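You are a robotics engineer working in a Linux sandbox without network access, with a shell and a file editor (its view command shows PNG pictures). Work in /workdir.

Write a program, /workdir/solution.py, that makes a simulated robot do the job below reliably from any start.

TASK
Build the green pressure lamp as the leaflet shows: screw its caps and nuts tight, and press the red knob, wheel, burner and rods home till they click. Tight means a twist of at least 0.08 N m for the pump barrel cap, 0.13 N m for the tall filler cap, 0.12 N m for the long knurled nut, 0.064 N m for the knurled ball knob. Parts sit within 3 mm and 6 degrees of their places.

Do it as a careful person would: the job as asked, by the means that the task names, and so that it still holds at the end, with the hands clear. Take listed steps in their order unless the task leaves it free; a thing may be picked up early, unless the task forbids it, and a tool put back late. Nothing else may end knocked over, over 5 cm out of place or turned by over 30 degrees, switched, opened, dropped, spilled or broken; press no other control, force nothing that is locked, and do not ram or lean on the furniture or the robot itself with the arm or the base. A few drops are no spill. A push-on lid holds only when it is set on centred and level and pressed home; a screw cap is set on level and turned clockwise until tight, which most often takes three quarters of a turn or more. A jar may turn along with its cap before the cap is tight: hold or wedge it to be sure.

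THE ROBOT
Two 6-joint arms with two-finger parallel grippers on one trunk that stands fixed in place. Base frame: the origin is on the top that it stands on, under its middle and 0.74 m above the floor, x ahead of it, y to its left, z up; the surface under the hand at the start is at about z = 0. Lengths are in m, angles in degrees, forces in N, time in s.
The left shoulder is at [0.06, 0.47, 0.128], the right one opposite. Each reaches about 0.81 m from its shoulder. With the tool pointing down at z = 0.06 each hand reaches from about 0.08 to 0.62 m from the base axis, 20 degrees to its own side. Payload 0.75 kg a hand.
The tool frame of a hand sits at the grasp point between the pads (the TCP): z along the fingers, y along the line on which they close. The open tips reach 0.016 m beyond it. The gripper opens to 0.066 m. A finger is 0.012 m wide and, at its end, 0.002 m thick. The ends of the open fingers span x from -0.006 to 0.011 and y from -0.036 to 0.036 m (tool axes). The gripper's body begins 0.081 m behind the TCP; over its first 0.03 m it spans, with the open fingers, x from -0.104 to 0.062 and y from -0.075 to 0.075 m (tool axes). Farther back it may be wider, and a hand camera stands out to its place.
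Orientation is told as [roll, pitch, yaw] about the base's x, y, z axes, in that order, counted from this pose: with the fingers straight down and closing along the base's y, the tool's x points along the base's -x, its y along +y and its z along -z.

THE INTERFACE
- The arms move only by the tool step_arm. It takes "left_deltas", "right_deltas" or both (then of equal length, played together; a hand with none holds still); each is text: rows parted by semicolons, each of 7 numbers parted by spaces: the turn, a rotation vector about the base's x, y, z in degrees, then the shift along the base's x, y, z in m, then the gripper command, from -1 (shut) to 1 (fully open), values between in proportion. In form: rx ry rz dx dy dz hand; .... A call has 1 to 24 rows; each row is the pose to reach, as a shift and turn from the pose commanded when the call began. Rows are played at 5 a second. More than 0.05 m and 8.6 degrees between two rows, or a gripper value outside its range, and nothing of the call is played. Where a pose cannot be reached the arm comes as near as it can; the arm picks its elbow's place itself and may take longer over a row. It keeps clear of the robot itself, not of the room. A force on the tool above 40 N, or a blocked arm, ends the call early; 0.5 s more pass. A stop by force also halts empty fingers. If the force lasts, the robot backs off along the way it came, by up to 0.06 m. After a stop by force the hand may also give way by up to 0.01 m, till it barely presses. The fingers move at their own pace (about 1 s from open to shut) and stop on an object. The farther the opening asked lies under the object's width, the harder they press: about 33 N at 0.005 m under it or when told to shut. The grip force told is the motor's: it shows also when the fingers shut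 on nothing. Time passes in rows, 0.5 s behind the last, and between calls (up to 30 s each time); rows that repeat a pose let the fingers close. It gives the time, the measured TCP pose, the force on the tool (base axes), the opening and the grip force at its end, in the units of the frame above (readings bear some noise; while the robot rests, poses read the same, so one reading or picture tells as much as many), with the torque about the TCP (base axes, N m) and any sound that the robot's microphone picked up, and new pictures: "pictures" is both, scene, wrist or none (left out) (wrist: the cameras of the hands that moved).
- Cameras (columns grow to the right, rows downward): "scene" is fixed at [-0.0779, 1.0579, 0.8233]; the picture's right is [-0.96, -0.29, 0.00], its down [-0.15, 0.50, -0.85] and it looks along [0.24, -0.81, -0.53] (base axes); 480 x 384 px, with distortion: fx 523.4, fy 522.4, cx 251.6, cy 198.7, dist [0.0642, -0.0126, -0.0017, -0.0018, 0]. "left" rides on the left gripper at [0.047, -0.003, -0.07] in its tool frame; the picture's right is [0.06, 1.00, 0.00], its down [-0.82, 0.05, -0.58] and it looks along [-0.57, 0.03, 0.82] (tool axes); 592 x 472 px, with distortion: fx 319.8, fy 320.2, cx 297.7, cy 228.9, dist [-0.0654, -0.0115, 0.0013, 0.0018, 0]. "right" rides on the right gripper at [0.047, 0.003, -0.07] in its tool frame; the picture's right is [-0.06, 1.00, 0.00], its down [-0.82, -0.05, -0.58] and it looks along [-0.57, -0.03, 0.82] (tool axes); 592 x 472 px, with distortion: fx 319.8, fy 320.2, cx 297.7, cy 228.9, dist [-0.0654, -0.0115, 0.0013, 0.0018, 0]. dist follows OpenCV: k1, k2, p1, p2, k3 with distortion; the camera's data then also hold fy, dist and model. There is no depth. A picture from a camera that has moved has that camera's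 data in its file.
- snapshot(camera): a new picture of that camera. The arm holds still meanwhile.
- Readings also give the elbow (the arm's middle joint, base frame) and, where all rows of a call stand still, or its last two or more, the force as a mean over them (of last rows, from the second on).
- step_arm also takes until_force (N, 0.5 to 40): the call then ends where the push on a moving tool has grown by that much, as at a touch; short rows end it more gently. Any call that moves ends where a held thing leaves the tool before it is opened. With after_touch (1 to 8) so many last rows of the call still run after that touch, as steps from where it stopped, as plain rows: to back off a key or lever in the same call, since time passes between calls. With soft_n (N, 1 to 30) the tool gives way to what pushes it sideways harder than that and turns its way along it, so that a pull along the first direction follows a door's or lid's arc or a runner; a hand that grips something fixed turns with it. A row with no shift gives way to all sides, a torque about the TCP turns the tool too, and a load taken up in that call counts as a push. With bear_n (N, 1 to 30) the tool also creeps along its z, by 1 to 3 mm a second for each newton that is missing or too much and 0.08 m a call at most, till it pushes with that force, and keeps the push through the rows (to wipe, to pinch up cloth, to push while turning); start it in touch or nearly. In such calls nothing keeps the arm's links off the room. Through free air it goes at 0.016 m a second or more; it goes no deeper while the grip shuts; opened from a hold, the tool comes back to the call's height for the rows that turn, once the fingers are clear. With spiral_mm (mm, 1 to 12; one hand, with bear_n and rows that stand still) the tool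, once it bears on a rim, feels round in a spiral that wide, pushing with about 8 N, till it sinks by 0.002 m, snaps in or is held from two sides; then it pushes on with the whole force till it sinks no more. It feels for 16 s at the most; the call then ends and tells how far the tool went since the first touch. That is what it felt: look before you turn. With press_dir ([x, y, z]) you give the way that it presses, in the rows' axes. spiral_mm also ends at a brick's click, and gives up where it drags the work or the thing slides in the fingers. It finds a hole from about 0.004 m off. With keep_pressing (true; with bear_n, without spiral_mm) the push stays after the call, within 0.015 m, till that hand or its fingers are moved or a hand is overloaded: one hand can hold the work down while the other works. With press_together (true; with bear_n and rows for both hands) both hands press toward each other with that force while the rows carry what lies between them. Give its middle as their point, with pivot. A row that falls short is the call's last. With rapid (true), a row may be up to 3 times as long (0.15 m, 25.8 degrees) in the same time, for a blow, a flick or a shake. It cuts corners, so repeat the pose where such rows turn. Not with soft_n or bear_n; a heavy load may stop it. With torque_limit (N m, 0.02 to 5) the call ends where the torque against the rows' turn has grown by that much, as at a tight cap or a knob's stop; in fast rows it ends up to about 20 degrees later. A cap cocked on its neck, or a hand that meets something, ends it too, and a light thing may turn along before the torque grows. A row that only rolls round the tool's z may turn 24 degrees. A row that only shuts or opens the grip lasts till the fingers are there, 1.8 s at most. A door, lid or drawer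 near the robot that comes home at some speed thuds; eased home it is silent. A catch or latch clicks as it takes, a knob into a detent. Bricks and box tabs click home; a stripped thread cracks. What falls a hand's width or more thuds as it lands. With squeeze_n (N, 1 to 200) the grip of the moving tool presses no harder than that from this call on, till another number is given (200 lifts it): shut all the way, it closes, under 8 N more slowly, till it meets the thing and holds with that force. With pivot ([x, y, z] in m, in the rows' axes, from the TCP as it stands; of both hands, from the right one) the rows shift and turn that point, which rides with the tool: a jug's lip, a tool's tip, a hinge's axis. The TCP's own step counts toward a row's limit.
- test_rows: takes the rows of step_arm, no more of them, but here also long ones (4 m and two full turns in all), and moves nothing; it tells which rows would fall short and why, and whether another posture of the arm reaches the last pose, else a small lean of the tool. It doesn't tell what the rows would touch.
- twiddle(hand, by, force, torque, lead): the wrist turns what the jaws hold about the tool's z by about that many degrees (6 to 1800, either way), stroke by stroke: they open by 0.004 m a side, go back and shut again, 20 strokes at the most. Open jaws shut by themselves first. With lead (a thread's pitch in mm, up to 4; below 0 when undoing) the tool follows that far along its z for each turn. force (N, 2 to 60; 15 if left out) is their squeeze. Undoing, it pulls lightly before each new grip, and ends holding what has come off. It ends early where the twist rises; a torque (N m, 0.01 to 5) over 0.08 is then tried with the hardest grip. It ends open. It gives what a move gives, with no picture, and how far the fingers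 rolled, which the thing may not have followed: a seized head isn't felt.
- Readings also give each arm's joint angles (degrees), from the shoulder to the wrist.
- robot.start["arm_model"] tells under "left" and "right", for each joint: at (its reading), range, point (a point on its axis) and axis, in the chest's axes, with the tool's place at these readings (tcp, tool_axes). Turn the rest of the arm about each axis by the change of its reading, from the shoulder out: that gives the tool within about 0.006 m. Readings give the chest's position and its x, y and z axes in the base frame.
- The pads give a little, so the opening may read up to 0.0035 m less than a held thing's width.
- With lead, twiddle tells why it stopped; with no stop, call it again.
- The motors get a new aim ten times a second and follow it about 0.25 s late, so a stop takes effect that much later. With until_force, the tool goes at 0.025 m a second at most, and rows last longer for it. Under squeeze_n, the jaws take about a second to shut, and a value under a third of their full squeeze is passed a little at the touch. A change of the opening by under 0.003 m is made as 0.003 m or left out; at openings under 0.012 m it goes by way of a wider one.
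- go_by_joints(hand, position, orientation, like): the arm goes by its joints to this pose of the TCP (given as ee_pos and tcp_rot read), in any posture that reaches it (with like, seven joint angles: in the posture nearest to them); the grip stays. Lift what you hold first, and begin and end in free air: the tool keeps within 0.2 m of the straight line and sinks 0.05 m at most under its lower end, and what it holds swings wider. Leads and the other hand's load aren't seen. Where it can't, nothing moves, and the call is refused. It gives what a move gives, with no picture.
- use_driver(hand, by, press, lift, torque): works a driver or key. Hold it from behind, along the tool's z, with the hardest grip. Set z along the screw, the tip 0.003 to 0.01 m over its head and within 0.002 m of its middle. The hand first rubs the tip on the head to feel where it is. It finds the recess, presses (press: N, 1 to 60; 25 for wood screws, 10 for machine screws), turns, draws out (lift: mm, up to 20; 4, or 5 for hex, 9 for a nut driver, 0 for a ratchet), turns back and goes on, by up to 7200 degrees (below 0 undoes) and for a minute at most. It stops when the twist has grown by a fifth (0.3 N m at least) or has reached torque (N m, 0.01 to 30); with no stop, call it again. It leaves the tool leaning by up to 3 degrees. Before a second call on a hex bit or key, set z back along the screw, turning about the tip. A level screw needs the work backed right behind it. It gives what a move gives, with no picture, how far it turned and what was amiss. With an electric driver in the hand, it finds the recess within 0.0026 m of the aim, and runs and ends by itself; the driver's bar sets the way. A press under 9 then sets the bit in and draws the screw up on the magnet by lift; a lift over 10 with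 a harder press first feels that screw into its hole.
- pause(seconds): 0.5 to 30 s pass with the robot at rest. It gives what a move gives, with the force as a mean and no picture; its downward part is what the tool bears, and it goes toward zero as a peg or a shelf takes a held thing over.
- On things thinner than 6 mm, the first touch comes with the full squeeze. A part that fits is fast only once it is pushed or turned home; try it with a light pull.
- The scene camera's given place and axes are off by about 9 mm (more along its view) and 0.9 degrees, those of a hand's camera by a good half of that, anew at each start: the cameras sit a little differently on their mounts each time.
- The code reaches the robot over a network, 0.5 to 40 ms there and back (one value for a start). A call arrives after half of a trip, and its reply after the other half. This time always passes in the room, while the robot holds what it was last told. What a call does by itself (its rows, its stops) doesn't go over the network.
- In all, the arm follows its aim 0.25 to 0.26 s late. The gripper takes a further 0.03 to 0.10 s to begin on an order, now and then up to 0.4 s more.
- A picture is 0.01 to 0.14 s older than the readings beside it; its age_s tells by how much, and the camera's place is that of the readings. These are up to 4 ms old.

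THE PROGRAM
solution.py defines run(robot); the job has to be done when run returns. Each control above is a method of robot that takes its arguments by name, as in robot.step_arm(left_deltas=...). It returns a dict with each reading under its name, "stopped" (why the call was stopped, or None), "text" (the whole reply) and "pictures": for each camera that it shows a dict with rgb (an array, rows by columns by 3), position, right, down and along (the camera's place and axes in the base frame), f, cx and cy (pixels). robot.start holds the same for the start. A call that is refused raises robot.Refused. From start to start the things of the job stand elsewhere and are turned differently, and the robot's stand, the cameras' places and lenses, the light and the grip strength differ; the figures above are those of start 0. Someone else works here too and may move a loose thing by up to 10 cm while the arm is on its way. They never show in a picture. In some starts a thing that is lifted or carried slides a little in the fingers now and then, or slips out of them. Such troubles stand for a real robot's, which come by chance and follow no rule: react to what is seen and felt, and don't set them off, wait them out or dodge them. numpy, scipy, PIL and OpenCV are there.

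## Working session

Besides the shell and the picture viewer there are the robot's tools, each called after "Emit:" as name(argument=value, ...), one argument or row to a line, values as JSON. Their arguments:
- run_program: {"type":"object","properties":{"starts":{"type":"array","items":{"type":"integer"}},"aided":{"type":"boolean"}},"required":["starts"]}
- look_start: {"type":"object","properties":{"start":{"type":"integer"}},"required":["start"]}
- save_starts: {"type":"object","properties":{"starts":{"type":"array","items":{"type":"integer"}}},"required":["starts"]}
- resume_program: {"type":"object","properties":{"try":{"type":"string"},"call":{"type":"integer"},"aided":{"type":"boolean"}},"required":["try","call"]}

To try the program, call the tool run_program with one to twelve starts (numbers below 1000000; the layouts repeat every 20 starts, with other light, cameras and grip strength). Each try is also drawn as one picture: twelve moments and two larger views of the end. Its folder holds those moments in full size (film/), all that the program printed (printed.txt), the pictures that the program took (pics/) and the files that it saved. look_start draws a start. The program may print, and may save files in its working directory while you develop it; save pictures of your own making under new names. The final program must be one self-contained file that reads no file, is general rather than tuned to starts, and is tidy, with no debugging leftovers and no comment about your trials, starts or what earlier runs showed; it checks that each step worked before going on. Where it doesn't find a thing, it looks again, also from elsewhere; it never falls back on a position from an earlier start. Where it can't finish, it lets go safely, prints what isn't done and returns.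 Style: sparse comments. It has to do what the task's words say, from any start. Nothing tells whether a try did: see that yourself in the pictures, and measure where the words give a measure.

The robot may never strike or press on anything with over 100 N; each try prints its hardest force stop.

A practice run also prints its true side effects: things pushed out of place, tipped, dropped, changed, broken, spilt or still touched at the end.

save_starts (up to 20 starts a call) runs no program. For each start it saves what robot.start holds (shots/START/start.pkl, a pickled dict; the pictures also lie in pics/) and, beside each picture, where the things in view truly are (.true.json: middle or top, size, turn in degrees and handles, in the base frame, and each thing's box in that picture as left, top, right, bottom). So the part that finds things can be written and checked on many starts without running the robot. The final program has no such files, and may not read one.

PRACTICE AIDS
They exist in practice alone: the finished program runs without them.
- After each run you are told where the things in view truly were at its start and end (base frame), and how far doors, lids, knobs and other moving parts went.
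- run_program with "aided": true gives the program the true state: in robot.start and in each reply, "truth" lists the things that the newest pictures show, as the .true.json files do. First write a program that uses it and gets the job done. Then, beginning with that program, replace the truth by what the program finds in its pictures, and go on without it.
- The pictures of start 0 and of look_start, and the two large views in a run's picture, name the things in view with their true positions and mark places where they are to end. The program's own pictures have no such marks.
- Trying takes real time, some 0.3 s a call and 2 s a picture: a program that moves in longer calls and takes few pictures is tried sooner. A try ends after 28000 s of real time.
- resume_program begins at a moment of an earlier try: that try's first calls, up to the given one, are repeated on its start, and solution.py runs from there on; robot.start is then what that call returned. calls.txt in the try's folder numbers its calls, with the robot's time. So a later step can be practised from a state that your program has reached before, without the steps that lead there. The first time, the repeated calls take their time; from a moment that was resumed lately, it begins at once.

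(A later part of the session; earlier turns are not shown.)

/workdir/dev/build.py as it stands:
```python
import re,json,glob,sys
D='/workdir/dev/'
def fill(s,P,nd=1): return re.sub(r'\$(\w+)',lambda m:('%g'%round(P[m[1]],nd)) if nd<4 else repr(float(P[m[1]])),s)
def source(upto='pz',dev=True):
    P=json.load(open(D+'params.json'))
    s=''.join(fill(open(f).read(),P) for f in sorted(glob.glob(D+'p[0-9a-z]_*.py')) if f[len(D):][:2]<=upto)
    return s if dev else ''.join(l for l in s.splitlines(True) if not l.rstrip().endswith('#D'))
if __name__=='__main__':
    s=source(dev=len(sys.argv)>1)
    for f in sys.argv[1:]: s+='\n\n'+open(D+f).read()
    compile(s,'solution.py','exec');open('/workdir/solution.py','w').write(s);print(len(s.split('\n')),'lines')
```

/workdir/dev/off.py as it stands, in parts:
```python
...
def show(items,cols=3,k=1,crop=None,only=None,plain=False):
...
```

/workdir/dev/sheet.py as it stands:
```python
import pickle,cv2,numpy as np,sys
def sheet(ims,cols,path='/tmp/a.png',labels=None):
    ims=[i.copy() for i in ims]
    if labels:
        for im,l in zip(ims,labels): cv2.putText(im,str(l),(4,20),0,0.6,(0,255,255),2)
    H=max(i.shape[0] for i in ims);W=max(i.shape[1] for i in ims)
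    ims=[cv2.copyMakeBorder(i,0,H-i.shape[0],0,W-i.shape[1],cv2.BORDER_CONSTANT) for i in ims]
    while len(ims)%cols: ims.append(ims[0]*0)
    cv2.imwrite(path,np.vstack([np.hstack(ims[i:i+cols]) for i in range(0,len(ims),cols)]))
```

```bash
cd /workdir/dev; cat pa_hands.py pb_job.py dbg.py exp7.py
```

```text
# ---------------------------------------------------------------- handling

GIVE = 1 / np.array([60, 265, 300, 15, 45, 15])


def slippage(arm, shift, turn):
    """How a held part may have slid and swung between the pads."""
    L = lever(PAD - arm.held.local[:3, 3])
    return L @ spread(shift * np.array([1, 0.1, 1]), turn * np.array([0.25, 1, 0.15])) @ L.T


def observe(arm, part, near, far):
    """Looks at a part with both cameras."""
    views = [look(arm.other), look(arm)]
    if part is arm.held:
        arm.world.fit(views[:1], arm.fingers, 0.45, spread(0.2, 0.2))
    found = track(views, part, near, far)
    say('   observe', part.name, found, pose(part.T), 'local', pose(part.local))  #D
    return found


def check_load(arm, grip, scale=0.3, swings=()):
    """Finds how the part lies in the fingers; it may have swung by some of the angles."""
    world, part = arm.world, arm.held
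    if not grip.holds(arm):
        raise Trouble(f'the {part.name} has slipped out')
    if observe(arm, part, slippage(arm, scale, 1.5 * scale), slippage(arm, 5, 10)) or not len(swings):
        return
    views, known = [arm.other.view, arm.view], [t for t in world.things.values() if t is not part]
    ghosts = [part.at(arm.T @ frame(PAD, rot(Y * angle)) @ shifted(part.local, -PAD)) for angle in swings]
    shares = [share * count / (count + 10) for share, count in (polish(g, views, known, spread(3, 5)) for g in ghosts)]
    say('   swings', np.array(shares))  #D
    if max(shares) > enough(part.name):
        part.local = inv(arm.T) @ ghosts[np.argmax(shares)].T
        track(views, part, slippage(arm, 1.5, 3) + spread(0.5, 1), slippage(arm, 5, 10))


def approach(arm, grip, part, grasp):
    """Brings the open fingers round the part."""
    travel(arm, arm.solve(shifted(part.T @ grasp, headroom(grip, part) * Z)), min(grip.width + 2 * PLAY, OPEN))
    roll = np.abs(part.T[:3, 2])
    if not track([look(arm)], part, spread([0.7, 0.7, 0.2], 0.7), spread([6, 6, 0.5], np.array([2, 2, 8]) + 5 * roll)):
        arm.world.lose(part)
        raise Trouble(f'the {part.name} is not where it was')
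    line(arm, shifted(part.T @ grasp, 15 * MM * Z))
    track([look(arm)], part, spread(0.2, 0.2), spread([2, 2, 0.3], 1))
    steer(arm, shifted(part.T @ grasp, 10 * MM * Z), PAD, 2, 3 * MM)
    goal = shifted(part.T @ grasp, -1.2 * MM * Z)
    if lower(arm, goal, PAD) > 3.5 * MM:
        raise Trouble(f'the fingers do not get round the {part.name}')
    if arm.force[2] < 7:
        steer(arm, goal, PAD, 2)
    say('   at grasp', pose(inv(part.T @ grasp) @ arm.T))  #D


def close(arm, grip, part):
    arm.grip(0)
    say('   gripped', 'opening %.1f' % (arm.opening / MM), arm.force)  #D
    if grip.width and not grip.holds(arm):
        raise Trouble(f'the {part.name} is not between the fingers')


def unthread(world, step):
    """How far the part has to rise to be clear of the lamp."""
    d = world.things[step.name].T[:3, 3] - step.place.pose(world)[:3, 3]
    return max(step.place.lift(world) - d[2], 0) * (norm(d[:2]) < 15 * MM)


def take(arm, step, part, grasp):
    """Grips the part and lifts it."""
    approach(arm, step.grip, part, grasp)
    close(arm, step.grip, part)
    local, rise = inv(arm.T) @ part.T, max(headroom(step.grip, part), unthread(arm.world, step))
    arm.held, part.firm = part, False
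    part.local = shifted(local, -Y * apply(local, apply(grasp, PAD))[1])
    arm.world.put(part.name, part.local, slippage(arm, 1, 2) + spread(0.3, 0.7), arm)
    line(arm, shifted(arm.T, rise * Z), 8 * MM)


def relax(arm):
    """Takes the push out of the joints."""
    arm.send([chain(arm.q + arm.lag(arm.q)[0])[0]])
    arm.slack = np.zeros(6)


def release(arm, grip, host):
    part = arm.held
    relax(arm)
    T = part.T
    arm.grip(grip.width + 1.5 * PLAY)
    arm.held = None
    arm.world.put(part.name, inv(host.T) @ T, spread(1, 2), host)


def bring(arm, grip, place, falls):
    """Takes the held part through its gates and down to its place."""
    world, part = arm.world, arm.held

    def over(height):
        R = place.pose(world, part)[:3, :3]
        return frame(apply(world.things[guide].T, point) + (height - mouth) * Z, R) @ inv(part.local)

    def tip():
        return apply(part.local, mouth * Z)

    for k, (mouth, guide, point) in enumerate(place.gates):
        for height in (9 * MM, 4.5 * MM):
            if above(arm, over(height), tip()) > -1.5 * MM or not k:
                if k:
                    lower(arm, over(height), tip())
                else:
                    line(arm, over(np.clip(above(arm, over(0), tip()), height, height + 3 * MM)), 8 * MM)
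                steer(arm, over(height), tip(), 2, 2 * MM)
                check_load(arm, grip)
        room, last = place.heights(world)[k], k == len(place.gates) - 1
        for attempt in range(6):
            aside = heading(2.4 * attempt) * 0.45 * MM * max(attempt - 1, 0) ** 0.7
            steer(arm, shifted(over(2 * MM), aside), tip())
            say('   gate', k, pose(part.T), 'off', (apply(arm.T, tip()) - apply(over(0), tip())) / MM)  #D
            short = lower(arm, shifted(over(-room - 6 * MM if last else -3 * MM), aside), tip()) - 6 * MM * last
            say('   down', pose(part.T), 'short %.1f' % (short / MM), arm.force)  #D
            if short < (min(0.5 * room, 3 * MM) if last else 1.5 * MM) + 3 * MM * falls:
                break
            relax(arm)
            world.jostle(1)
            line(arm, shifted(arm.T, (5 * MM - above(arm, over(0), tip())) * Z), 6 * MM)
            check_load(arm, grip, 1)
        else:
            raise Trouble(f'the {part.name} does not go on')
    world.jostle(0.7)


def move(world, step, plan):
    """Takes the part, unless it is in hand already, and puts it at the plan's place."""
    arm, grip, part, swings = plan.arm, step.grip, world.things[step.name], np.arange(-60, 61, 10) * DEG

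    def post_watcher():
        gates = plan.place.heights(world)
        stages = [shifted(plan.target, h * Z) for h in (gates[-1] + 6 * MM, gates[0] * (len(gates) > 1))]
        postures = column(arm, plan.target @ plan.grasp, plan.lift) + column(arm, part.T @ plan.grasp, headroom(grip, part))
        watch(arm.other, part, stages, plan.grasp, grip.width, postures)

    post_watcher()
    if arm.held is None:
        take(arm, step, part, plan.grasp)
        check_load(arm, grip, 1, swings)
    for _ in range(3):
        slid = gap(inv(part.local), plan.grasp)
        if norm(slid[:3]) > 5 * MM or norm(slid[3:]) > 8 * DEG:
            plan = choose(world, step)
            post_watcher()
        before = part.local
        travel(arm, arm.solve(shifted(plan.target, plan.lift * Z) @ inv(part.local)))
        check_load(arm, grip, 1, swings)
        if norm(gap(inv(part.local), inv(before))[:3]) < 4 * MM:
            break
    falls = step.falls and plan.place is step.place
    bring(arm, grip, plan.place, falls)
    release(arm, grip, world.things[plan.place.host])
    part.local = shifted(part.local, -step.deeper * falls * Z)
    withdraw(arm)
    part.firm = observe(arm, part, spread(0.3, 0.5), spread([4, 4, 4 + 3 * falls], 4))


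# ---------------------------------------------------------------- pressing and screwing

def get_hold(world, grip, part, turning):
    """Brings the arm that suits best round a part that rests in its place. Gives it, its grasp and its stroke."""
    choices, pad = [], AXLE if turning else PAD
    for arm in world.arms:
        cost, Q = reaches(arm, grip, part, pad)
        cost, angle = sweeps(cost + 3 * (LEANS != 0)[:, None, None], Q) if turning else (
            cost + np.abs(LEANS)[:, None, None] / (15 * DEG), np.zeros(cost.shape))
        k = np.unravel_index(cost.argmin(), cost.shape)
        say('  hold', arm.side, 'cost %.1f lean %.0f turn %.0f angle %.0f' % (cost[k], LEANS[k[0]] / DEG, k[2] * 15, angle[k] / DEG), Q[k] / DEG)  #D
        choices.append((cost[k], arm, grasps(grip, pad)[k], angle[k]))
    cost, arm, grasp, angle = min(choices, key=lambda choice: choice[0])
    if not np.isfinite(cost):
        raise Trouble(f'neither arm can get at the {part.name}')
    postures = [arm.solve(part.T @ frame(R=rot(-Z * a)) @ grasp) for a in np.linspace(0, angle, 7)]
    watch(arm.other, part, [part.T], grasp, grip.width, postures + column(arm, part.T @ grasp, headroom(grip, part)))
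    approach(arm, grip, part, grasp)
    return arm, grasp, angle


def press(world, step):
    """Pushes the part down, ever harder, until it clicks."""
    part, grip = world.things[step.name], step.ledge
    arm, grasp, _ = get_hold(world, grip, part, False)
    close(arm, grip, part)
    lower(arm, shifted(part.T @ grasp, -8 * MM * Z), PAD)
    middle, play = arm.lag(arm.q)
    lead, start = middle - np.sign(arm.J[2]) * play * [0, 1, 1, 0, 0, 0], arm.T
    for force in range(6, 50, 3):
        arm.send([chain(arm.q + lead - force * GIVE * arm.J[2])[0]])
        say('     press', force, (apply(arm.T, PAD) - apply(start, PAD)) / MM, arm.force, (angles(arm.command) - arm.q) / DEG, world.sounds)  #D
        if step.name.startswith('rod') and force % 9 == 6: observe(arm, part, spread(0.5, 1), spread(2, 4))  #D
        if world.clicked() or norm(arm.force) > 35 or norm(apply(arm.T, PAD) - apply(start, PAD)) > 14 * MM:
            break
    relax(arm)
    arm.grip(grip.width + 1.5 * PLAY)
    withdraw(arm)
    world.jostle(1.5)
    part.firm = observe(arm, part, spread([0.3, 0.3, 1], 1), spread(3, 5))
    if not world.clicked():
        raise Trouble(f'the {part.name} does not click')


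class Stroke:
    """One turn of the hand about a cap's upright axis, with the last joint alone where the tool stands upright."""

    def __init__(self, arm, axis):
        self.arm, self.axis, self.start, self.q = arm, axis, arm.T, arm.q
        self.straight, self.angle = arm.T[2, 2] < -0.995, 0.0

    def turned(self):
        return self.arm.q[5] - self.q[5] if self.straight else -rotvec(self.arm.T[:3, :3] @ self.start[:3, :3].T)[2]

    def twist(self):
        """The torque that the hand turns with, its joints' friction included."""
        return -self.arm.moment @ self.arm.reading[:3, 2] if self.straight else self.arm.moment[2]

    def to(self, angle, pace=8 * DEG, **options):
        """Turns clockwise to an angle from the start; returns whether the hand was let through."""
        arm = self.arm
        turns = np.linspace(self.angle, angle, 2 + int(abs(angle - self.angle) / pace))
        if self.straight:
            free = arm.send([arm.command @ frame(R=rot(Z * (a - self.angle))) for a in turns[1:]], **options)
        else:
            turns = np.linspace(self.angle, angle, 3 * len(turns))
            Q = arm.solve(np.array([frame(self.axis, rot(-Z * a)) @ shifted(self.start, -self.axis) for a in turns]))
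            if not np.isfinite(Q).all():
                raise Trouble(f'the {arm.side} arm cannot turn that far')
            free = arm.follow(Q + np.linspace(arm.q - Q[0], 0, len(Q)), pace=min(pace, 6.5 * DEG), **options)
        self.angle = angle if free else self.turned()
        say('     turn', free, '%.1f %.1f' % (self.angle / DEG, self.turned() / DEG), apply(arm.T, AXLE) / MM, arm.force, 'twist %.2f Mtool %.2f op %.1f' % (self.twist(), -arm.moment @ arm.reading[:3, 2], arm.opening / MM))  #D
        return free

    def run(self, angle, pace):
        """Turns until the cap holds against it; returns whether it does."""
        for a in np.linspace(0, angle, 2 + int(angle / (16 * pace)))[1:]:
            if not self.to(a, pace, torque_limit=0.11) or self.twist() > self.friction() + 0.07:
                return True
        return False

    def friction(self):
        return 0.09 if self.straight else 0.17

    def nip(self, twist):
        """Adds to the twist degree by degree; returns whether the cap bore it."""
        most = 0.0
        for _ in range(12):
            self.to(self.angle + 1 * DEG)
            most = max(most, self.twist() - self.friction())
            if most > 1.5 * twist:
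                break
        return most > twist


def screw(world, step):
    """Turns the part clockwise, stroke by stroke, until it is down and bears its twist."""
    part, grip = world.things[step.name], step.grip
    arm, grasp, angle = get_hold(world, grip, part, True)
    for _ in range(int(4.5 * 2 * np.pi / angle)):
        close(arm, grip, part)
        stroke, low = Stroke(arm, part.T[:3, 3]), step.offset(world)[1] < 1.4 * MM
        tight = stroke.run(angle, (3.5 if low else 8) * DEG) and stroke.nip(step.twist)
        relax(arm)
        arm.grip(grip.width + 1.5 * PLAY)
        world.jostle(1 + tight)
        observe(arm, part, spread([0.2, 0.2, 0.8], [0.3, 0.3, 0]), spread(2, [2, 2, 0]))
        say('   stroke', tight, pose(part.local), 'tank', pose(world.things['tank'].T))  #D
        if tight:
            break
        stroke.to(0)
        steer(arm, shifted(part.T @ grasp, -1 * MM * Z), AXLE, 3)
    withdraw(arm)
    observe(arm, part, spread(0.5, 1), spread(3, 3))
    if not tight or step.offset(world)[1] > 2 * MM:
        raise Trouble(f'the {part.name} is not tight')


# ---------------------------------------------------------------- the job

TRIES = 10


def free_hand(arm, step):
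    """Gets the hand out of whatever it was at. What it holds is put down at a station, or else right where it is."""
    world, part, grip = arm.world, arm.held, step.grip
    relax(arm)
    if part is not None and grip.holds(arm):
        try:
            line(arm, shifted(arm.T, (unthread(world, step) + 1 * MM) * Z), 8 * MM)
            return move(world, step, choose(world, step, direct=False))
        except Trouble:
            if arm.held is not None and grip.holds(arm):
                lower(arm, shifted(arm.T, -arm.T[2, 3] * Z), PAD)
                release(arm, grip, world.board)
    if arm.held is not None:
        arm.held = None
        world.lose(part)
    if arm.hand < -0.99:
        arm.grip(arm.opening + 1.5 * PLAY)
    if Room(arm).margins(arm.q[None], arm.opening)[0] < 0.7 * WIDE:
        withdraw(arm)


def advance(world, step):
    """Does the next thing for this part; returns whether the part is done."""
    if step.name not in world.things:
        seek(world, step)
    part = world.things[step.name]
    if not part.firm or (part.T[2, 2] < 0.9 and part.parent is None):
        inspect(world, part)
    if not step.rests(world):
        move(world, step, choose(world, step))
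        if not (part.firm and step.rests(world)):
            part.firm = part.firm and part.parent is world.board
            return False
    if step.twist:
        screw(world, step)
    elif step.ledge and not world.clicked():
        press(world, step)
    return step.rests(world)


def build_in(world, step):
    world.sounds.clear()
    for _ in range(TRIES):
        try:
            if advance(world, step):
                return True
        except world.troubles as trouble:
            print(f'{step.name}: {trouble}')
            say('TROUBLE', trouble)  #D
            if step.name in world.things:
                world.things[step.name].firm = False
            for arm in sorted(world.arms, key=lambda arm: arm.held is None):
                with contextlib.suppress(*world.troubles):
                    free_hand(arm, step)
    return False


def run(robot):
    world, todo = World(robot), list(STEPS)
    try:
        survey(world)
        while todo and build_in(world, todo[0]):
            todo.pop(0)
    except world.troubles as trouble:
        print(trouble)
    for arm in world.arms:
        with contextlib.suppress(*world.troubles):
            park(arm)
    print('Not done: ' + ', '.join(step.name for step in todo) if todo else 'The lamp is built.')
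# ---- development logging
import os, pickle, time, traceback, sys
np.set_printoptions(precision=2, suppress=True, linewidth=200)
START = int(os.getcwd().split('start')[-1]) if 'start' in os.getcwd() else -1
OUT, LOG = open('out.txt', 'w'), open('log.pkl', 'wb')
class Rec:
    def __init__(s, robot):
        s.r, s.start, s.Refused, s.n, s.clock = robot, robot.start, robot.Refused, 0, 0
    def __getattr__(s, name):
        def f(**k):
            try: r = getattr(s.r, name)(**k)
            except s.Refused as e:
                say('REFUSED', name, e); pickle.dump((name, k, str(e)), LOG); raise
            s.n += 1; s.clock = r.get('clock', s.clock)
            pickle.dump((name, k, {**r, 'pictures': {c: {a: b for a, b in p.items() if a != 'rgb'} for c, p in (r.get('pictures') or {}).items()}}), LOG); LOG.flush()
            extra = [l for l in r.get('text', '').split('\n') if l and not l.startswith(('clock', 'left', 'right', 'chest'))]
            if name != 'snapshot' and (extra or r.get('stopped')): say('   >>', name, r.get('stopped'), '|'.join(extra)[:400])
            return r
        return f
REC = None
def say(*a): print('%d/%.0f' % (REC.n, REC.clock) if REC else '', *a, file=OUT, flush=True)
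def pose(T): return '(%.1f %.1f %.1f|%.1f %.1f %.1f)' % (*T[:3, 3] / MM, *rotvec(T[:3, :3]) / DEG)
_fit = World.fit
def fit_logged(self, views, things, *a, **k):
    before = [t.T for t in things]; cam = views[0].arm.camera()
    for view in views:
        if not hasattr(view, 'n'): view.n = REC.n
    q = _fit(self, views, things, *a, **k)
    say('  fit', ''.join(v.arm.side[0] + str(v.n) for v in views), [t.name for t in things] if len(things) < 4 else len(things), '%.2f' % q, self.count, 'cam %.1f' % (norm(gap(cam, views[0].T)[:3]) / MM),
        ' '.join('%s %.1f' % (t.name, norm(gap(t.T, b)[:3]) / MM) for t, b in zip(things, before) if norm(gap(t.T, b)[:3]) > .5 * MM))
    note(self, views, things, q)
    return q
def note(self, views, things, q):
    for view in views: pickle.dump(('fit', view.n, dict(side=view.arm.side, T=view.arm.camera(), q=q, hand={a.side: (a.T, a.opening) for a in self.arms}, fitted=[t.name for t in things], things={n: t.T for n, t in self.things.items()})), LOG)
_track = track
def track(views, part, *a):
    r = _track(views, part, *a); note(views[0].arm.world, views, [part], r); return r
World.fit = fit_logged
def wrap_run(f):
    def run(robot):
        global REC
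        REC = Rec(robot); t0 = time.time()
        pickle.dump(('start', None, {**robot.start, 'pictures': {c: {a: b for a, b in p.items() if a != 'rgb'} for c, p in robot.start['pictures'].items()}}), LOG)
        try: f(REC)
        except Exception: say(traceback.format_exc())
        say('END wall %.0f cpu %.0f' % (time.time() - t0, time.process_time())); LOG.flush()
    return run
def report(world):
    import json, glob
    NAMES={'leather-cupped plunger':'plunger','fuel strainer':'strainer','perforated collar':'collar','burner plate':'plate','brass heat baffle':'baffle','straight generator':'generator','clean glass globe':'globe','frame top ring':'ring','green enamel hood':'hood','pump barrel cap':'pump cap','red pump knob':'knob','tall filler cap':'filler cap','black valve handwheel':'wheel','long knurled nut':'nut','twin-mantle burner':'burner'}
    tr = {NAMES.get(t['name']): np.array(t['centre']) for f in glob.glob(f'/workdir/shots/{START%20}/pics/*.true.json') for t in json.load(open(f))['things']}
    org = np.r_[tr['plate'][:2] - [.11, .175], 0]
    say('SURVEY', ' '.join('%s:%s' % (n, 'MISSING' if n not in world.things else '%.0f' % (norm(apply(world.things[n].T, (world.things[n].cloud.max(0) + world.things[n].cloud.min(0)) / 2) - tr[n] + org) / MM) if n in tr else pose(world.things[n].T)) for n in ZONES))

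import io, glob
class _P(pickle.Pickler):
    def persistent_id(s, o):
        if isinstance(o, Rec): return 'robot'
        if isinstance(o, type) and globals().get(o.__name__) is o and o.__module__ == Rec.__module__: return o.__name__
class _U(pickle.Unpickler):
    def persistent_load(s, k): return REC if k == 'robot' else globals()[k]
def checkpoint(world, tag):
    data = dict(P=world.P, members=[m.side if isinstance(m, Arm) else m.name for m in world.members],
                arms={a.side: {k: v for k, v in vars(a).items() if k not in ('world', 'other', 'fingers', 'held', 'body', 'forearm', 'view')} for a in world.arms},
                things={n: (t.local, None if t.parent is None else t.parent.name, t.slot, t.firm) for n, t in world.kit.items()}, known=list(world.things))
    pickle.dump(data, open('ck_%.1f.pkl' % REC.clock, 'wb')); say('CHECKPOINT', tag)
def restore(robot):
    f = sorted(glob.glob('/workdir/runs/*_start%d/ck_%.1f.pkl' % (START, robot.start['clock'])))[-1]
    d = pickle.load(open(f, 'rb')); world = World.__new__(World)
    world.robot, world.P, world.sounds = robot, d['P'], []
    world.troubles, world.last_seen = (Trouble, robot.Refused, np.linalg.LinAlgError), {}
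    world.board = Thing('board', SHAPES['board'])
    world.kit = {name: Thing(name, SHAPES[name.rstrip(' 1234')]) for name in ('tank', *PARTS)}
    for n, (local, parent, slot, firm) in d['things'].items():
        t = world.kit[n]; t.local, t.parent, t.slot, t.firm = local, world.kit.get(parent, world.board if parent == 'board' else None), slot, firm
    world.things = {n: world.kit.get(n, world.board) for n in d['known']}
    world.arms = [Arm.__new__(Arm), Arm.__new__(Arm)]; world.left, world.right = world.arms
    for a, side, o in zip(world.arms, ('left', 'right'), world.arms[::-1]):
        vars(a).update(d['arms'][side]); a.world, a.other, a.held = world, o, None
        a.fingers = [Thing('finger', FINGERS[k], frame(k * Y * a.opening / 2), parent=a) for k in (-1, 1)]
        a.body, a.forearm = Thing('hand', HAND, parent=a), Thing('forearm', FOREARM)
    for a in world.arms: world.snap(a)
    world.members = [getattr(world, n) if n in ('left', 'right') else world.kit[n] for n in d['members']]
    say('RESTORED', f); return world
def begin(robot):
    if robot.start['clock'] > 1: return restore(robot)
    world = World(robot); survey(world); report(world); checkpoint(world, 'survey'); return world
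STEP = {s.name: s for s in STEPS}
def do(world, names):
    for n in names:
        say('STEP', n); t0 = REC.clock
        ok = build_in(world, STEP[n])
        say('RESULT', n, ok, '%.0fs' % (REC.clock - t0), pose(world.things[n].local) if n in world.things else 'lost', world.sounds)
        if not any(a.held for a in world.arms): checkpoint(world, n)
ALL = [s.name for s in STEPS]
TRIES = 4
def run(robot):
    world = begin(robot)
    do(world, ALL[:6] if START in (29, 30, 31, 33) else ALL[6:])
    for a in world.arms: park(a)
run = wrap_run(run)
```

```bash
cd /workdir/dev; cat /tmp/seg; cat off.py; for s in 29 30 31 33 32 34 35 36 37 38 39 47; do echo == $s; grep -E "RESULT|TROUBLE|END" ../runs/013_start$s/out.txt | sed -E 's/\(.*\)//; s/heard: //g' | awk '{$1="";printf "%s;", $0}' | sed 's/RESULT //g; s/ True / /g; s/\[\]//g'; echo; done
```

```text
#!/bin/bash
awk -v a="STEP $2\$" '$0~a{f=1;next} /STEP /{f=0} f' /workdir/runs/${R:-013}_start$1/out.txt
import pickle,json,sys,os,time,glob
sys.path.insert(0,'/workdir/dev')
import build
say=lambda *a:None
def pose(T): return '(%.1f %.1f %.1f|%.1f %.1f %.1f)' % (*T[:3, 3] / MM, *rotvec(T[:3, :3]) / DEG)
exec(build.source())
from sheet import sheet
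if os.path.exists('/tmp/a.png'): os.remove('/tmp/a.png')
np.set_printoptions(precision=2,suppress=True,linewidth=200)
class Fake:
    class Refused(Exception): pass
    def __init__(s,start): s.start=start;s.now=start
    def step_arm(s,**k): return s.now
    def snapshot(s,camera): return s.now
def draw(view,E,k=1,crop=None,col=(255,0,255),gam=.8):
    im=(255*(view.rgb[:,:,::-1].clip(0,255)/255)**gam).astype(np.uint8)
    im=cv2.resize(im,None,fx=k,fy=k,interpolation=cv2.INTER_CUBIC)
    if E is not None:
        u,v=view.pixels(E.uv)
        for a,b in zip((u+.5)*k-.5,(v+.5)*k-.5): cv2.circle(im,(int(a*16),int(b*16)),int(11 if k<3 else 18),col,-1,cv2.LINE_AA,4)
    if crop is not None:
        c=np.array(view.pixels(view.project(np.array([crop[0]]))))[:,0]*k; h=crop[1]
        im=cv2.getRectSubPix(im,(2*h,2*h),(float(c[0]),float(c[1])))
    return im[::-1,::-1]
NAMES={'leather-cupped plunger':'plunger','fuel strainer':'strainer','perforated collar':'collar','burner plate':'plate','brass heat baffle':'baffle','straight generator':'generator','clean glass globe':'globe','frame top ring':'ring','green enamel hood':'hood','pump barrel cap':'pump cap','red pump knob':'knob','tall filler cap':'filler cap','black valve handwheel':'wheel','long knurled nut':'nut','twin-mantle burner':'burner','frame rod':'rod'}
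def truth_of(st):
    o={}
    for f in glob.glob(f'/workdir/shots/{st%20}/pics/*.true.json'):
        j=json.load(open(f))
        for t in (j if isinstance(j,list) else j.get('things',j.get('truth'))): o[NAMES.get(t['name'],t['name'])]=t
    return o
def origin(tr): return np.array([tr['plate']['centre'][0]-.110,tr['plate']['centre'][1]-.175,0])
def load_log(run):
    d=glob.glob(f'/workdir/runs/{run}')[0];f=open(d+'/log.pkl','rb');L=[]
    try:
        while 1: L.append(pickle.load(f))
    except (EOFError,pickle.UnpicklingError): pass
    calls={};fits={};n=0
    for a,b,c in L:
        if a=='start': calls[0]=('start',{},c)
        elif a=='fit': fits.setdefault(b,[]).append(c)
        elif a!='note' and not isinstance(c,str): n+=1;calls[n]=(a,b,c)
    return d,calls,fits
def pic(d,calls,n,cam=None):
    P=calls[n][2]['pictures'];cam=cam or list(P)[0]
    k=sum(cam in calls[i][2]['pictures'] for i in range(n))
    F=sorted(glob.glob(f'{d}/pics/*_{cam}.png'),key=lambda f:int(os.path.basename(f).split('_')[0]))
    return {**P[cam],'rgb':cv2.imread(F[k])[:,:,::-1]}
def logged_view(d,calls,fits,n,k=-1):
    f=fits[n][k];v=View(pic(d,calls,n),f['T'],(4.78,.235,-.415));v.n=n;v.side=f['side']
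    v.things={m:Thing(m,SHAPES[m.rstrip(' 1234')],T) for m,T in f['things'].items()}
    v.fingers=[Thing('finger',FINGERS[s],T@frame(s*Y*o/2)) for T,o in f['hand'].values() for s in(-1,1)]
    v.scene=[*v.things.values(),*v.fingers];v.fitted=f['fitted'];return v
def show(items,cols=3,k=1,crop=None,only=None,plain=False):
    ims=[];lab=[]
    for run,ns in items:
        d,calls,fits=load_log(run)
        for n in ns:
            if n in fits:
                v=logged_view(d,calls,fits,n);th=[t for t in v.scene if only is None or t.name in only]
                c=None if crop is None else ((apply(v.things[crop[0]].T,np.array(crop[1])*MM) if isinstance(crop[0],str) else np.array(crop[1])*MM),crop[2])
                if plain: ims.append(draw(v,None,k,c));lab.append(n)
                ims.append(draw(v,Edges(v,th,v.scene,4),k,c))
            else: ims.append(pic(d,calls,n)['rgb'][::-1,::-1,::-1])
            lab.append(f'{run[-3:]} {n}')
    sheet(ims,cols,labels=lab)
class Replay:
    class Refused(Exception): pass
    def __init__(s,run):
        s.d,s.calls,s.fits=load_log(run);s.n=0;s.start=s.calls[0][2]
    def next_view(s,w):
        while s.n+1 in s.calls:
            a,k,r=s.calls[s.n+1]
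            if a=='snapshot':
                v=w.snap(w.left if k['camera']=='left' else w.right);v.n=s.n;return v
            w.call('step_arm')
    def step_arm(s,**k): s.n+=1;return s.calls[s.n][2]
    def snapshot(s,camera): s.n+=1;return {'pictures':{camera:pic(s.d,s.calls,s.n)}}
def joint_log(run,side,n0,n1):
    d,calls,fits=load_log(run)
    rb=Fake(calls[0][2]);w=World(rb);a=getattr(w,side);cmd=None;D=[]
    for n in range(1,n1+1):
        name,k,r=calls[n]
        if name=='snapshot': continue
        if name=='go_by_joints' and k['hand']==side: cmd=shifted(read_pose(k['position'],k['orientation']),-a.shoulder)
        elif k.get(side+'_deltas') and cmd is not None:
            R=np.array(k[side+'_deltas'].split(';')[-1].split(),float);cmd=nudge(cmd,np.r_[R[3:6],R[:3]*DEG])
        else: continue
        a.read(r)
        if cmd is not None and n>=n0:
            T,J=jacobian(a.q);D.append(np.r_[n,(angles(cmd)-a.q)/DEG,J.T@np.r_[a.force,a.moment],a.force,a.reading[2,3]*1e3,a.q/DEG,r[side+'_grip_force']])
    return np.array(D)
def snaps(run,a,b,side=None):
    d,calls,fits=load_log(run)
    return [n for n in calls if a<=n<=b and calls[n][0]=='snapshot' and (side is None or calls[n][1]['camera'][0]==side)]
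== 29
 plunger 58s ; pump cap 190s ; knob 58s ['snap']; strainer 43s ; wheel 64s ['snap']; filler cap 179s ; END wall 1231 cpu 59;
== 30
 plunger 59s ; TROUBLE the pump cap is not tight; TROUBLE the pump cap is not tight; TROUBLE the pump cap does not go on; pump cap False 425s ; TROUBLE the knob is not where it was; TROUBLE the knob is nowhere to be seen; TROUBLE the knob is nowhere to be seen; knob False 444s lost ; TROUBLE the strainer is not where it was; TROUBLE no grasp serves for the strainer; TROUBLE no grasp serves for the strainer; strainer False 158s ; TROUBLE the wheel does not go on; TROUBLE the wheel is not where it was; wheel False 219s ; TROUBLE the filler cap does not go on; TROUBLE the right arm was stopped; TROUBLE the filler cap is not where it was; TROUBLE the fingers do not get round the filler cap; filler cap False 258s ; END wall 3028 cpu 226;
== 31
 plunger 62s ; pump cap 194s ; knob 60s ['snap']; strainer 40s ; wheel 102s ['snap']; filler cap 207s ; END wall 1378 cpu 67;
== 33
 plunger 56s ; TROUBLE the right arm was stopped; pump cap 226s ; knob 86s ['snap']; strainer 37s ; wheel 72s ['snap']; filler cap 182s ; END wall 1373 cpu 62;
== 32
 collar 80s ; plate 38s ; baffle 48s ; generator 42s ; TROUBLE the nut is not where it was; nut 321s ; burner 90s ['snap']; rod 1 80s ['snap']; TROUBLE the rod 2 does not go on; END wall 1591 cpu 80;
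== 34
 collar 68s ; plate 42s ; baffle 47s ; generator 38s ; TROUBLE the nut is not tight; nut 312s ; burner 82s ['snap']; rod 1 109s ['snap']; rod 2 105s ['snap']; rod 3 67s ['snap']; TROUBLE the rod 4 is not between the fingers; rod 4 90s ['snap']; globe 86s ; ring 78s ; hood 65s ; TROUBLE the ball is not tight; ball False 612s ; END wall 3776 cpu 143;
== 35
 collar 80s ; plate 42s ; baffle 49s ; generator 39s ; nut 263s ; burner 62s ['snap']; rod 1 69s ['snap']; rod 2 88s ['snap']; rod 3 62s ['snap']; rod 4 63s ['snap']; TROUBLE no grasp serves for the globe; globe 129s ; ring 66s ; TROUBLE the hood is not between the fingers; hood 100s ; TROUBLE the ball is not tight; ball 464s ; END wall 3228 cpu 124;
== 36
 collar 74s ; plate 43s ; baffle 47s ; generator 45s ; nut 277s ; burner 58s ['snap']; rod 1 76s ['snap']; rod 2 91s ['snap']; rod 3 63s ['snap']; rod 4 63s ['snap']; globe 87s ; TROUBLE the ring is not where it was; TROUBLE the ring is nowhere to be seen; TROUBLE the ring is nowhere to be seen; ring False 916s lost ; TROUBLE the hood does not go on; hood 214s ; TROUBLE the ball is not tight; TROUBLE the ball does not go on; TROUBLE the ball is not where it was; ball False 617s lost ; END wall 5577 cpu 680;
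== 37
 collar 81s ; plate 42s ; TROUBLE the left arm was stopped on its way; TROUBLE the left arm was stopped; baffle 131s ; generator 36s ; TROUBLE the nut does not go on; TROUBLE the nut is not where it was; nut False 286s lost ; burner 66s ['snap']; TROUBLE the rod 1 does not click; TROUBLE the rod 1 does not click; TROUBLE the rod 1 is not where it was; TROUBLE the rod 1 is not where it was; rod 1 False 208s lost ; TROUBLE the rod 2 does not click; rod 2 120s ['snap']; TROUBLE the rod 3 does not click; TROUBLE the rod 3 does not click; rod 3 169s ['snap']; TROUBLE the rod 4 does not click; TROUBLE the rod 4 does not click; TROUBLE the rod 4 is not between the fingers; rod 4 False 186s ['snap']; globe 95s ; ring 64s ; hood 65s ; TROUBLE the ball is not where it was; TROUBLE the ball is not tight; ball 598s ; END wall 4553 cpu 186;
== 38
 collar 76s ; plate 46s ; baffle 44s ; generator 40s ; nut 268s ; burner 142s ['snap']; rod 1 76s ['snap']; TROUBLE the rod 2 is not between the fingers; TROUBLE the rod 2 is not between the fingers; TROUBLE the rod 2 does not go on; rod 2 False 214s lost ; END wall 1870 cpu 89;
== 39
 collar 77s ; plate 42s ; baffle 43s ; generator 38s ; TROUBLE the right arm was stopped on its way; TROUBLE the right arm was stopped on its way; TROUBLE the right arm was stopped on its way; TROUBLE the nut does not go on; nut False 222s ; burner 81s ['snap']; TROUBLE the rod 1 does not click; TROUBLE the rod 1 does not click; TROUBLE the rod 1 is not where it was; TROUBLE no grasp serves for the rod 1; rod 1 False 201s ; TROUBLE the rod 2 does not click; TROUBLE the rod 2 does not click; TROUBLE the rod 2 does not click; rod 2 False 241s ; TROUBLE the rod 3 does not click; TROUBLE the rod 3 does not click; TROUBLE the rod 3 does not click; TROUBLE the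 rod 3 does not click; rod 3 False 217s ; TROUBLE the rod 4 does not click; TROUBLE the rod 4 does not click; TROUBLE the rod 4 does not click; TROUBLE the rod 4 does not click; rod 4 False 209s ; globe 92s ; TROUBLE the ring is not where it was; TROUBLE the ring is nowhere to be seen; TROUBLE the ring is nowhere to be seen; ring False 916s lost ; hood 105s ; TROUBLE the ball is not tight; ball 499s ; END wall 5726 cpu 720;
== 47
 TROUBLE the collar is not where it was; TROUBLE no grasp serves for the collar; TROUBLE no grasp serves for the collar; TROUBLE no grasp serves for the collar; collar False 86s ; TROUBLE the plate is not where it was; TROUBLE no grasp serves for the plate; TROUBLE no grasp serves for the plate; plate False 477s ; TROUBLE the baffle is not where it was; TROUBLE the baffle is nowhere to be seen; TROUBLE the baffle is nowhere to be seen; baffle False 420s lost ; generator 38s ; TROUBLE the nut is not tight; TROUBLE the nut is not tight; TROUBLE the nut is not where it was; nut False 603s lost ; TROUBLE the burner does not go on; TROUBLE the burner does not go on; TROUBLE the burner does not go on; TROUBLE the burner does not go on; burner False 418s ; TROUBLE the left arm finds no clear way; TROUBLE the rod 1 is not where it was; TROUBLE no grasp serves for the rod 1; TROUBLE no grasp serves for the rod 1; rod 1 False 109s ; TROUBLE the right arm finds no clear way; END wall 4225 cpu 516;
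```

```bash
cd /workdir/dev; /tmp/seg 36 ring | grep -v "creep" | head -70 | cut -c1-170
```

```text
957/959   plan ring left to tank (0.0 0.0 209.0|0.0 0.0 0.0) cost 5.0 = 1.5 + 3.5 lean -40 turn 180>90 [ -62.   12.   82.  -20.   54. -145.] total 5.0
957/959   watch 62 best 0.86 own 0.14 far 0.17
960/970   fit l960 22 0.56 [707] cam 1.0 
960/970   fit l960 ['ring'] 0.67 [592] cam 0.0 
962/970   fit l962 22 0.54 [765] cam 0.2 
962/970   fit l962 ['ring'] 0.64 [654] cam 0.0 
971/978    at grasp (-0.1 0.6 1.8|-0.6 0.2 -0.2)
972/978    gripped opening 2.4 [-1.6  1.4  2.9]
974/980   fit r974 21 0.40 [836] cam 0.5 
975/980   fit l975 21 0.41 [327] cam 0.5 
975/980   fit r974 ['finger', 'finger'] 0.19 [27] cam 0.0 
975/980   fit r974l975 ['ring'] 0.54 [91, 486] cam 0.0 ring 2.2
975/980   fit r974l975 ['ring'] 0.54 [91, 486] cam 0.0 ring 2.2
975/980   fit r974l975 ['ring'] 0.54 [91, 487] cam 0.0 ring 2.2
975/980    observe ring True (112.5 330.8 57.9|2.8 -0.3 -1.0) local (-1.8 -52.5 15.2|-166.7 -3.1 -60.7)
979/993   fit r979 21 0.44 [910] cam 0.2 
980/993   fit l980 21 0.62 [545] cam 0.4 
980/993   fit r979 ['finger', 'finger'] 0.25 [42] cam 0.0 
980/993   fit r979l980 ['ring'] 0.52 [506, 503] cam 0.0 ring 4.2
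980/993   fit r979l980 ['ring'] 0.52 [507, 503] cam 0.0 ring 4.2
980/993   fit r979l980 ['ring'] 0.53 [501, 502] cam 0.0 ring 4.2
980/993    observe ring True (-2.2 -6.7 295.7|-2.4 -0.3 -88.9) local (-2.2 -52.5 19.2|-168.5 -3.4 -58.3)
984/996   fit r984 21 0.44 [904] cam 0.1 
985/996   fit l985 21 0.60 [647] cam 0.1 
985/996   fit r984 ['finger', 'finger'] 0.35 [42] cam 0.0 
985/996   fit r984l985 ['ring'] 0.50 [540, 502] cam 0.0 
985/996   fit r984l985 ['ring'] 0.50 [540, 502] cam 0.0 
985/996   fit r984l985 ['ring'] 0.50 [540, 502] cam 0.0 
985/996    observe ring True (-2.4 -1.2 289.7|-0.4 0.1 -88.2) local (-2.3 -52.5 19.5|-168.7 -3.4 -58.2)
989/999   fit r989 21 0.44 [897] cam 0.1 
990/999   fit l990 21 0.58 [665] cam 0.1 
990/999   fit r989 ['finger', 'finger'] 0.35 [45] cam 0.0 
990/999   fit r989l990 ['ring'] 0.49 [587, 505] cam 0.0 
990/999   fit r989l990 ['ring'] 0.49 [587, 505] cam 0.0 
990/999   fit r989l990 ['ring'] 0.49 [587, 505] cam 0.0 
990/999    observe ring True (-1.8 -2.2 287.0|-0.0 0.9 -88.3) local (-2.3 -52.5 19.6|-168.9 -3.4 -58.2)
994/1002    gate 0 (-2.3 -1.2 282.4|0.5 1.9 -88.3) off [-0.33  0.63  0.13]
996/1004    down (-1.5 -2.6 279.6|0.6 2.0 -88.3) short 0.4 [-4.   7.3 -5.2]
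1006/1014   fit r1006 21 0.47 [486] cam 0.0 
1007/1014   fit l1007 21 0.57 [667] cam 0.2 
1007/1014   fit r1006 ['finger', 'finger'] 0.19 [157] cam 0.0 
1007/1014   fit r1006l1007 ['ring'] 0.23 [657, 507] cam 0.0 ring 1.4
1007/1014   fit r1006l1007 ['ring'] 0.45 [662, 534] cam 0.1 ring 2.6
1007/1014   fit r1006l1007 ['ring'] 0.47 [662, 533] cam 0.1 ring 2.6
1007/1014    observe ring True (-3.4 -6.3 232.7|-3.0 -0.3 -89.1) local (-2.3 -52.2 22.1|170.5 3.4 55.9)
1011/1016   fit r1011 21 0.50 [466] cam 0.0 
1012/1016   fit l1012 21 0.58 [674] cam 0.2 
1012/1016   fit r1011 ['finger', 'finger'] 0.16 [141] cam 0.0 
1012/1016   fit r1011l1012 ['ring'] 0.45 [635, 516] cam 0.1 
1012/1016   fit r1011l1012 ['ring'] 0.45 [635, 516] cam 0.1 
1012/1016   fit r1011l1012 ['ring'] 0.44 [635, 516] cam 0.1 
1012/1016    observe ring True (-2.3 -3.3 228.8|-0.2 -0.9 -88.5) local (-2.4 -52.2 22.3|170.3 3.5 55.6)
1013/1017    gate 1 (-2.5 -3.1 226.4|-0.2 -0.9 -88.5) off [0.02 0.31 2.05]
1023/1025    down (-3.1 -4.0 214.0|-0.9 -1.1 -88.2) short -7.0 [-7.   5.   1.3]
1027/1027   fit r1027 21 0.28 [773] cam 0.0 
1027/1027   fit r1027 21 0.29 [773] cam 0.0 
1027/1027   fit r1027 21 0.27 [773] cam 0.0 
1027/1027   fit r1027 21 0.26 [773] cam 0.0 
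1027/1027   fit r1027 21 0.26 [773] cam 0.0 
1027/1027   fit r1027 21 0.26 [773] cam 0.0 
1028/1027   fit l1028 21 0.46 [736] cam 0.5 rod 1 0.5 rod 2 0.6 rod 3 0.8 rod 4 0.9
1028/1027   fit r1027l1028 ['ring'] 0.21 [469, 461] cam 0.0 ring 1.6
1028/1027   fit r1027l1028 ['ring'] 0.24 [501, 472] cam 0.1 ring 5.3
1028/1027   fit r1027l1028 ['ring'] 0.39 [567, 500] cam 0.1 ring 10.7
1028/1027    observe ring False (-2.3 -4.0 200.1|-1.1 -0.7 -88.6) local (-0.5 -1.7 188.0|-1.0 -0.9 -89.4)
1030/1030   fit r1030 21 0.28 [1103] cam 0.0 
1030/1030   fit r1030 21 0.28 [1103] cam 0.0 
1030/1030   fit r1030 21 0.27 [1103] cam 0.0 
1030/1030   fit r1030 21 0.26 [1103] cam 0.0 
1030/1030   fit r1030 21 0.26 [1103] cam 0.0 
```

```bash
cd /workdir/dev; /tmp/seg 39 ring | grep -v "creep" | sed -n 25,60p | cut -c1-170
```

```text
1518/1515    gripped opening 2.6 [ 0.4 -1.4  4.4]
1519/1517    >> step_arm None stops so far: 2, the hardest at 40 N
1520/1517   fit r1520 17 0.43 [668] cam 0.5 
1521/1517   fit l1521 17 0.55 [159] cam 0.2 
1521/1517   fit r1520 ['finger', 'finger'] 0.00 [6] cam 0.0 
1521/1517   fit r1520l1521 ['ring'] 0.50 [115, 636] cam 0.0 ring 0.6
1521/1517   fit r1520l1521 ['ring'] 0.50 [115, 635] cam 0.0 ring 0.6
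1521/1517   fit r1520l1521 ['ring'] 0.50 [115, 635] cam 0.0 ring 0.6
1521/1517    observe ring True (107.8 329.5 57.2|0.3 0.7 -0.3) local (-2.9 -52.3 16.5|118.4 91.6 44.5)
1522/1524    >> step_arm None stops so far: 2, the hardest at 40 N
1523/1527    >> step_arm None stops so far: 2, the hardest at 40 N
1524/1527   fit r1524 17 0.44 [719] cam 0.1 
1525/1527   fit l1525 17 0.54 [670] cam 0.3 
1525/1527   fit r1524 ['finger', 'finger'] 0.23 [28] cam 0.0 
1525/1527   fit r1524l1525 ['ring'] 0.54 [472, 627] cam 0.1 
1525/1527   fit r1524l1525 ['ring'] 0.54 [472, 627] cam 0.1 
1525/1527   fit r1524l1525 ['ring'] 0.55 [474, 627] cam 0.1 
1525/1527    observe ring True (-0.1 0.1 303.3|1.1 -0.8 -179.3) local (-2.6 -52.4 16.2|118.4 91.9 45.4)
1526/1528    >> step_arm None stops so far: 2, the hardest at 40 N
1527/1529    >> step_arm None stops so far: 2, the hardest at 40 N
1528/1530    >> step_arm None stops so far: 2, the hardest at 40 N
1529/1530   fit r1529 17 0.44 [696] cam 0.0 
1530/1530   fit l1530 17 0.56 [713] cam 0.3 
1530/1530   fit r1529 ['finger', 'finger'] 0.33 [17] cam 0.0 
1530/1530   fit r1529l1530 ['ring'] 0.52 [579, 630] cam 0.0 
1530/1530   fit r1529l1530 ['ring'] 0.52 [579, 630] cam 0.0 
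1530/1530   fit r1529l1530 ['ring'] 0.51 [579, 630] cam 0.0 
1530/1530    observe ring True (-0.9 0.3 288.3|1.3 -0.0 179.7) local (-2.5 -52.4 16.1|118.3 92.0 45.6)
1531/1531    >> step_arm None stops so far: 2, the hardest at 40 N
1532/1532    >> step_arm None stops so far: 2, the hardest at 40 N
1533/1532    >> step_arm None stops so far: 2, the hardest at 40 N
1534/1532   fit r1534 17 0.45 [694] cam 0.0 
1535/1532   fit l1535 17 0.56 [740] cam 0.3 
1535/1532   fit r1534 ['finger', 'finger'] 0.32 [19] cam 0.0 
1535/1532   fit r1534l1535 ['ring'] 0.53 [585, 625] cam 0.0 
1535/1532   fit r1534l1535 ['ring'] 0.52 [585, 625] cam 0.0 
```

```bash
cd /workdir/dev; cat > /tmp/v.py <<'E'
from off import *
show([('013_start36',[979,980,1006,1007,1027,1028])],3,1)
E
OMP_NUM_THREADS=1 PYTHONPATH=$PYTHONPATH:. python /tmp/v.py
```

```text
(no output)
```

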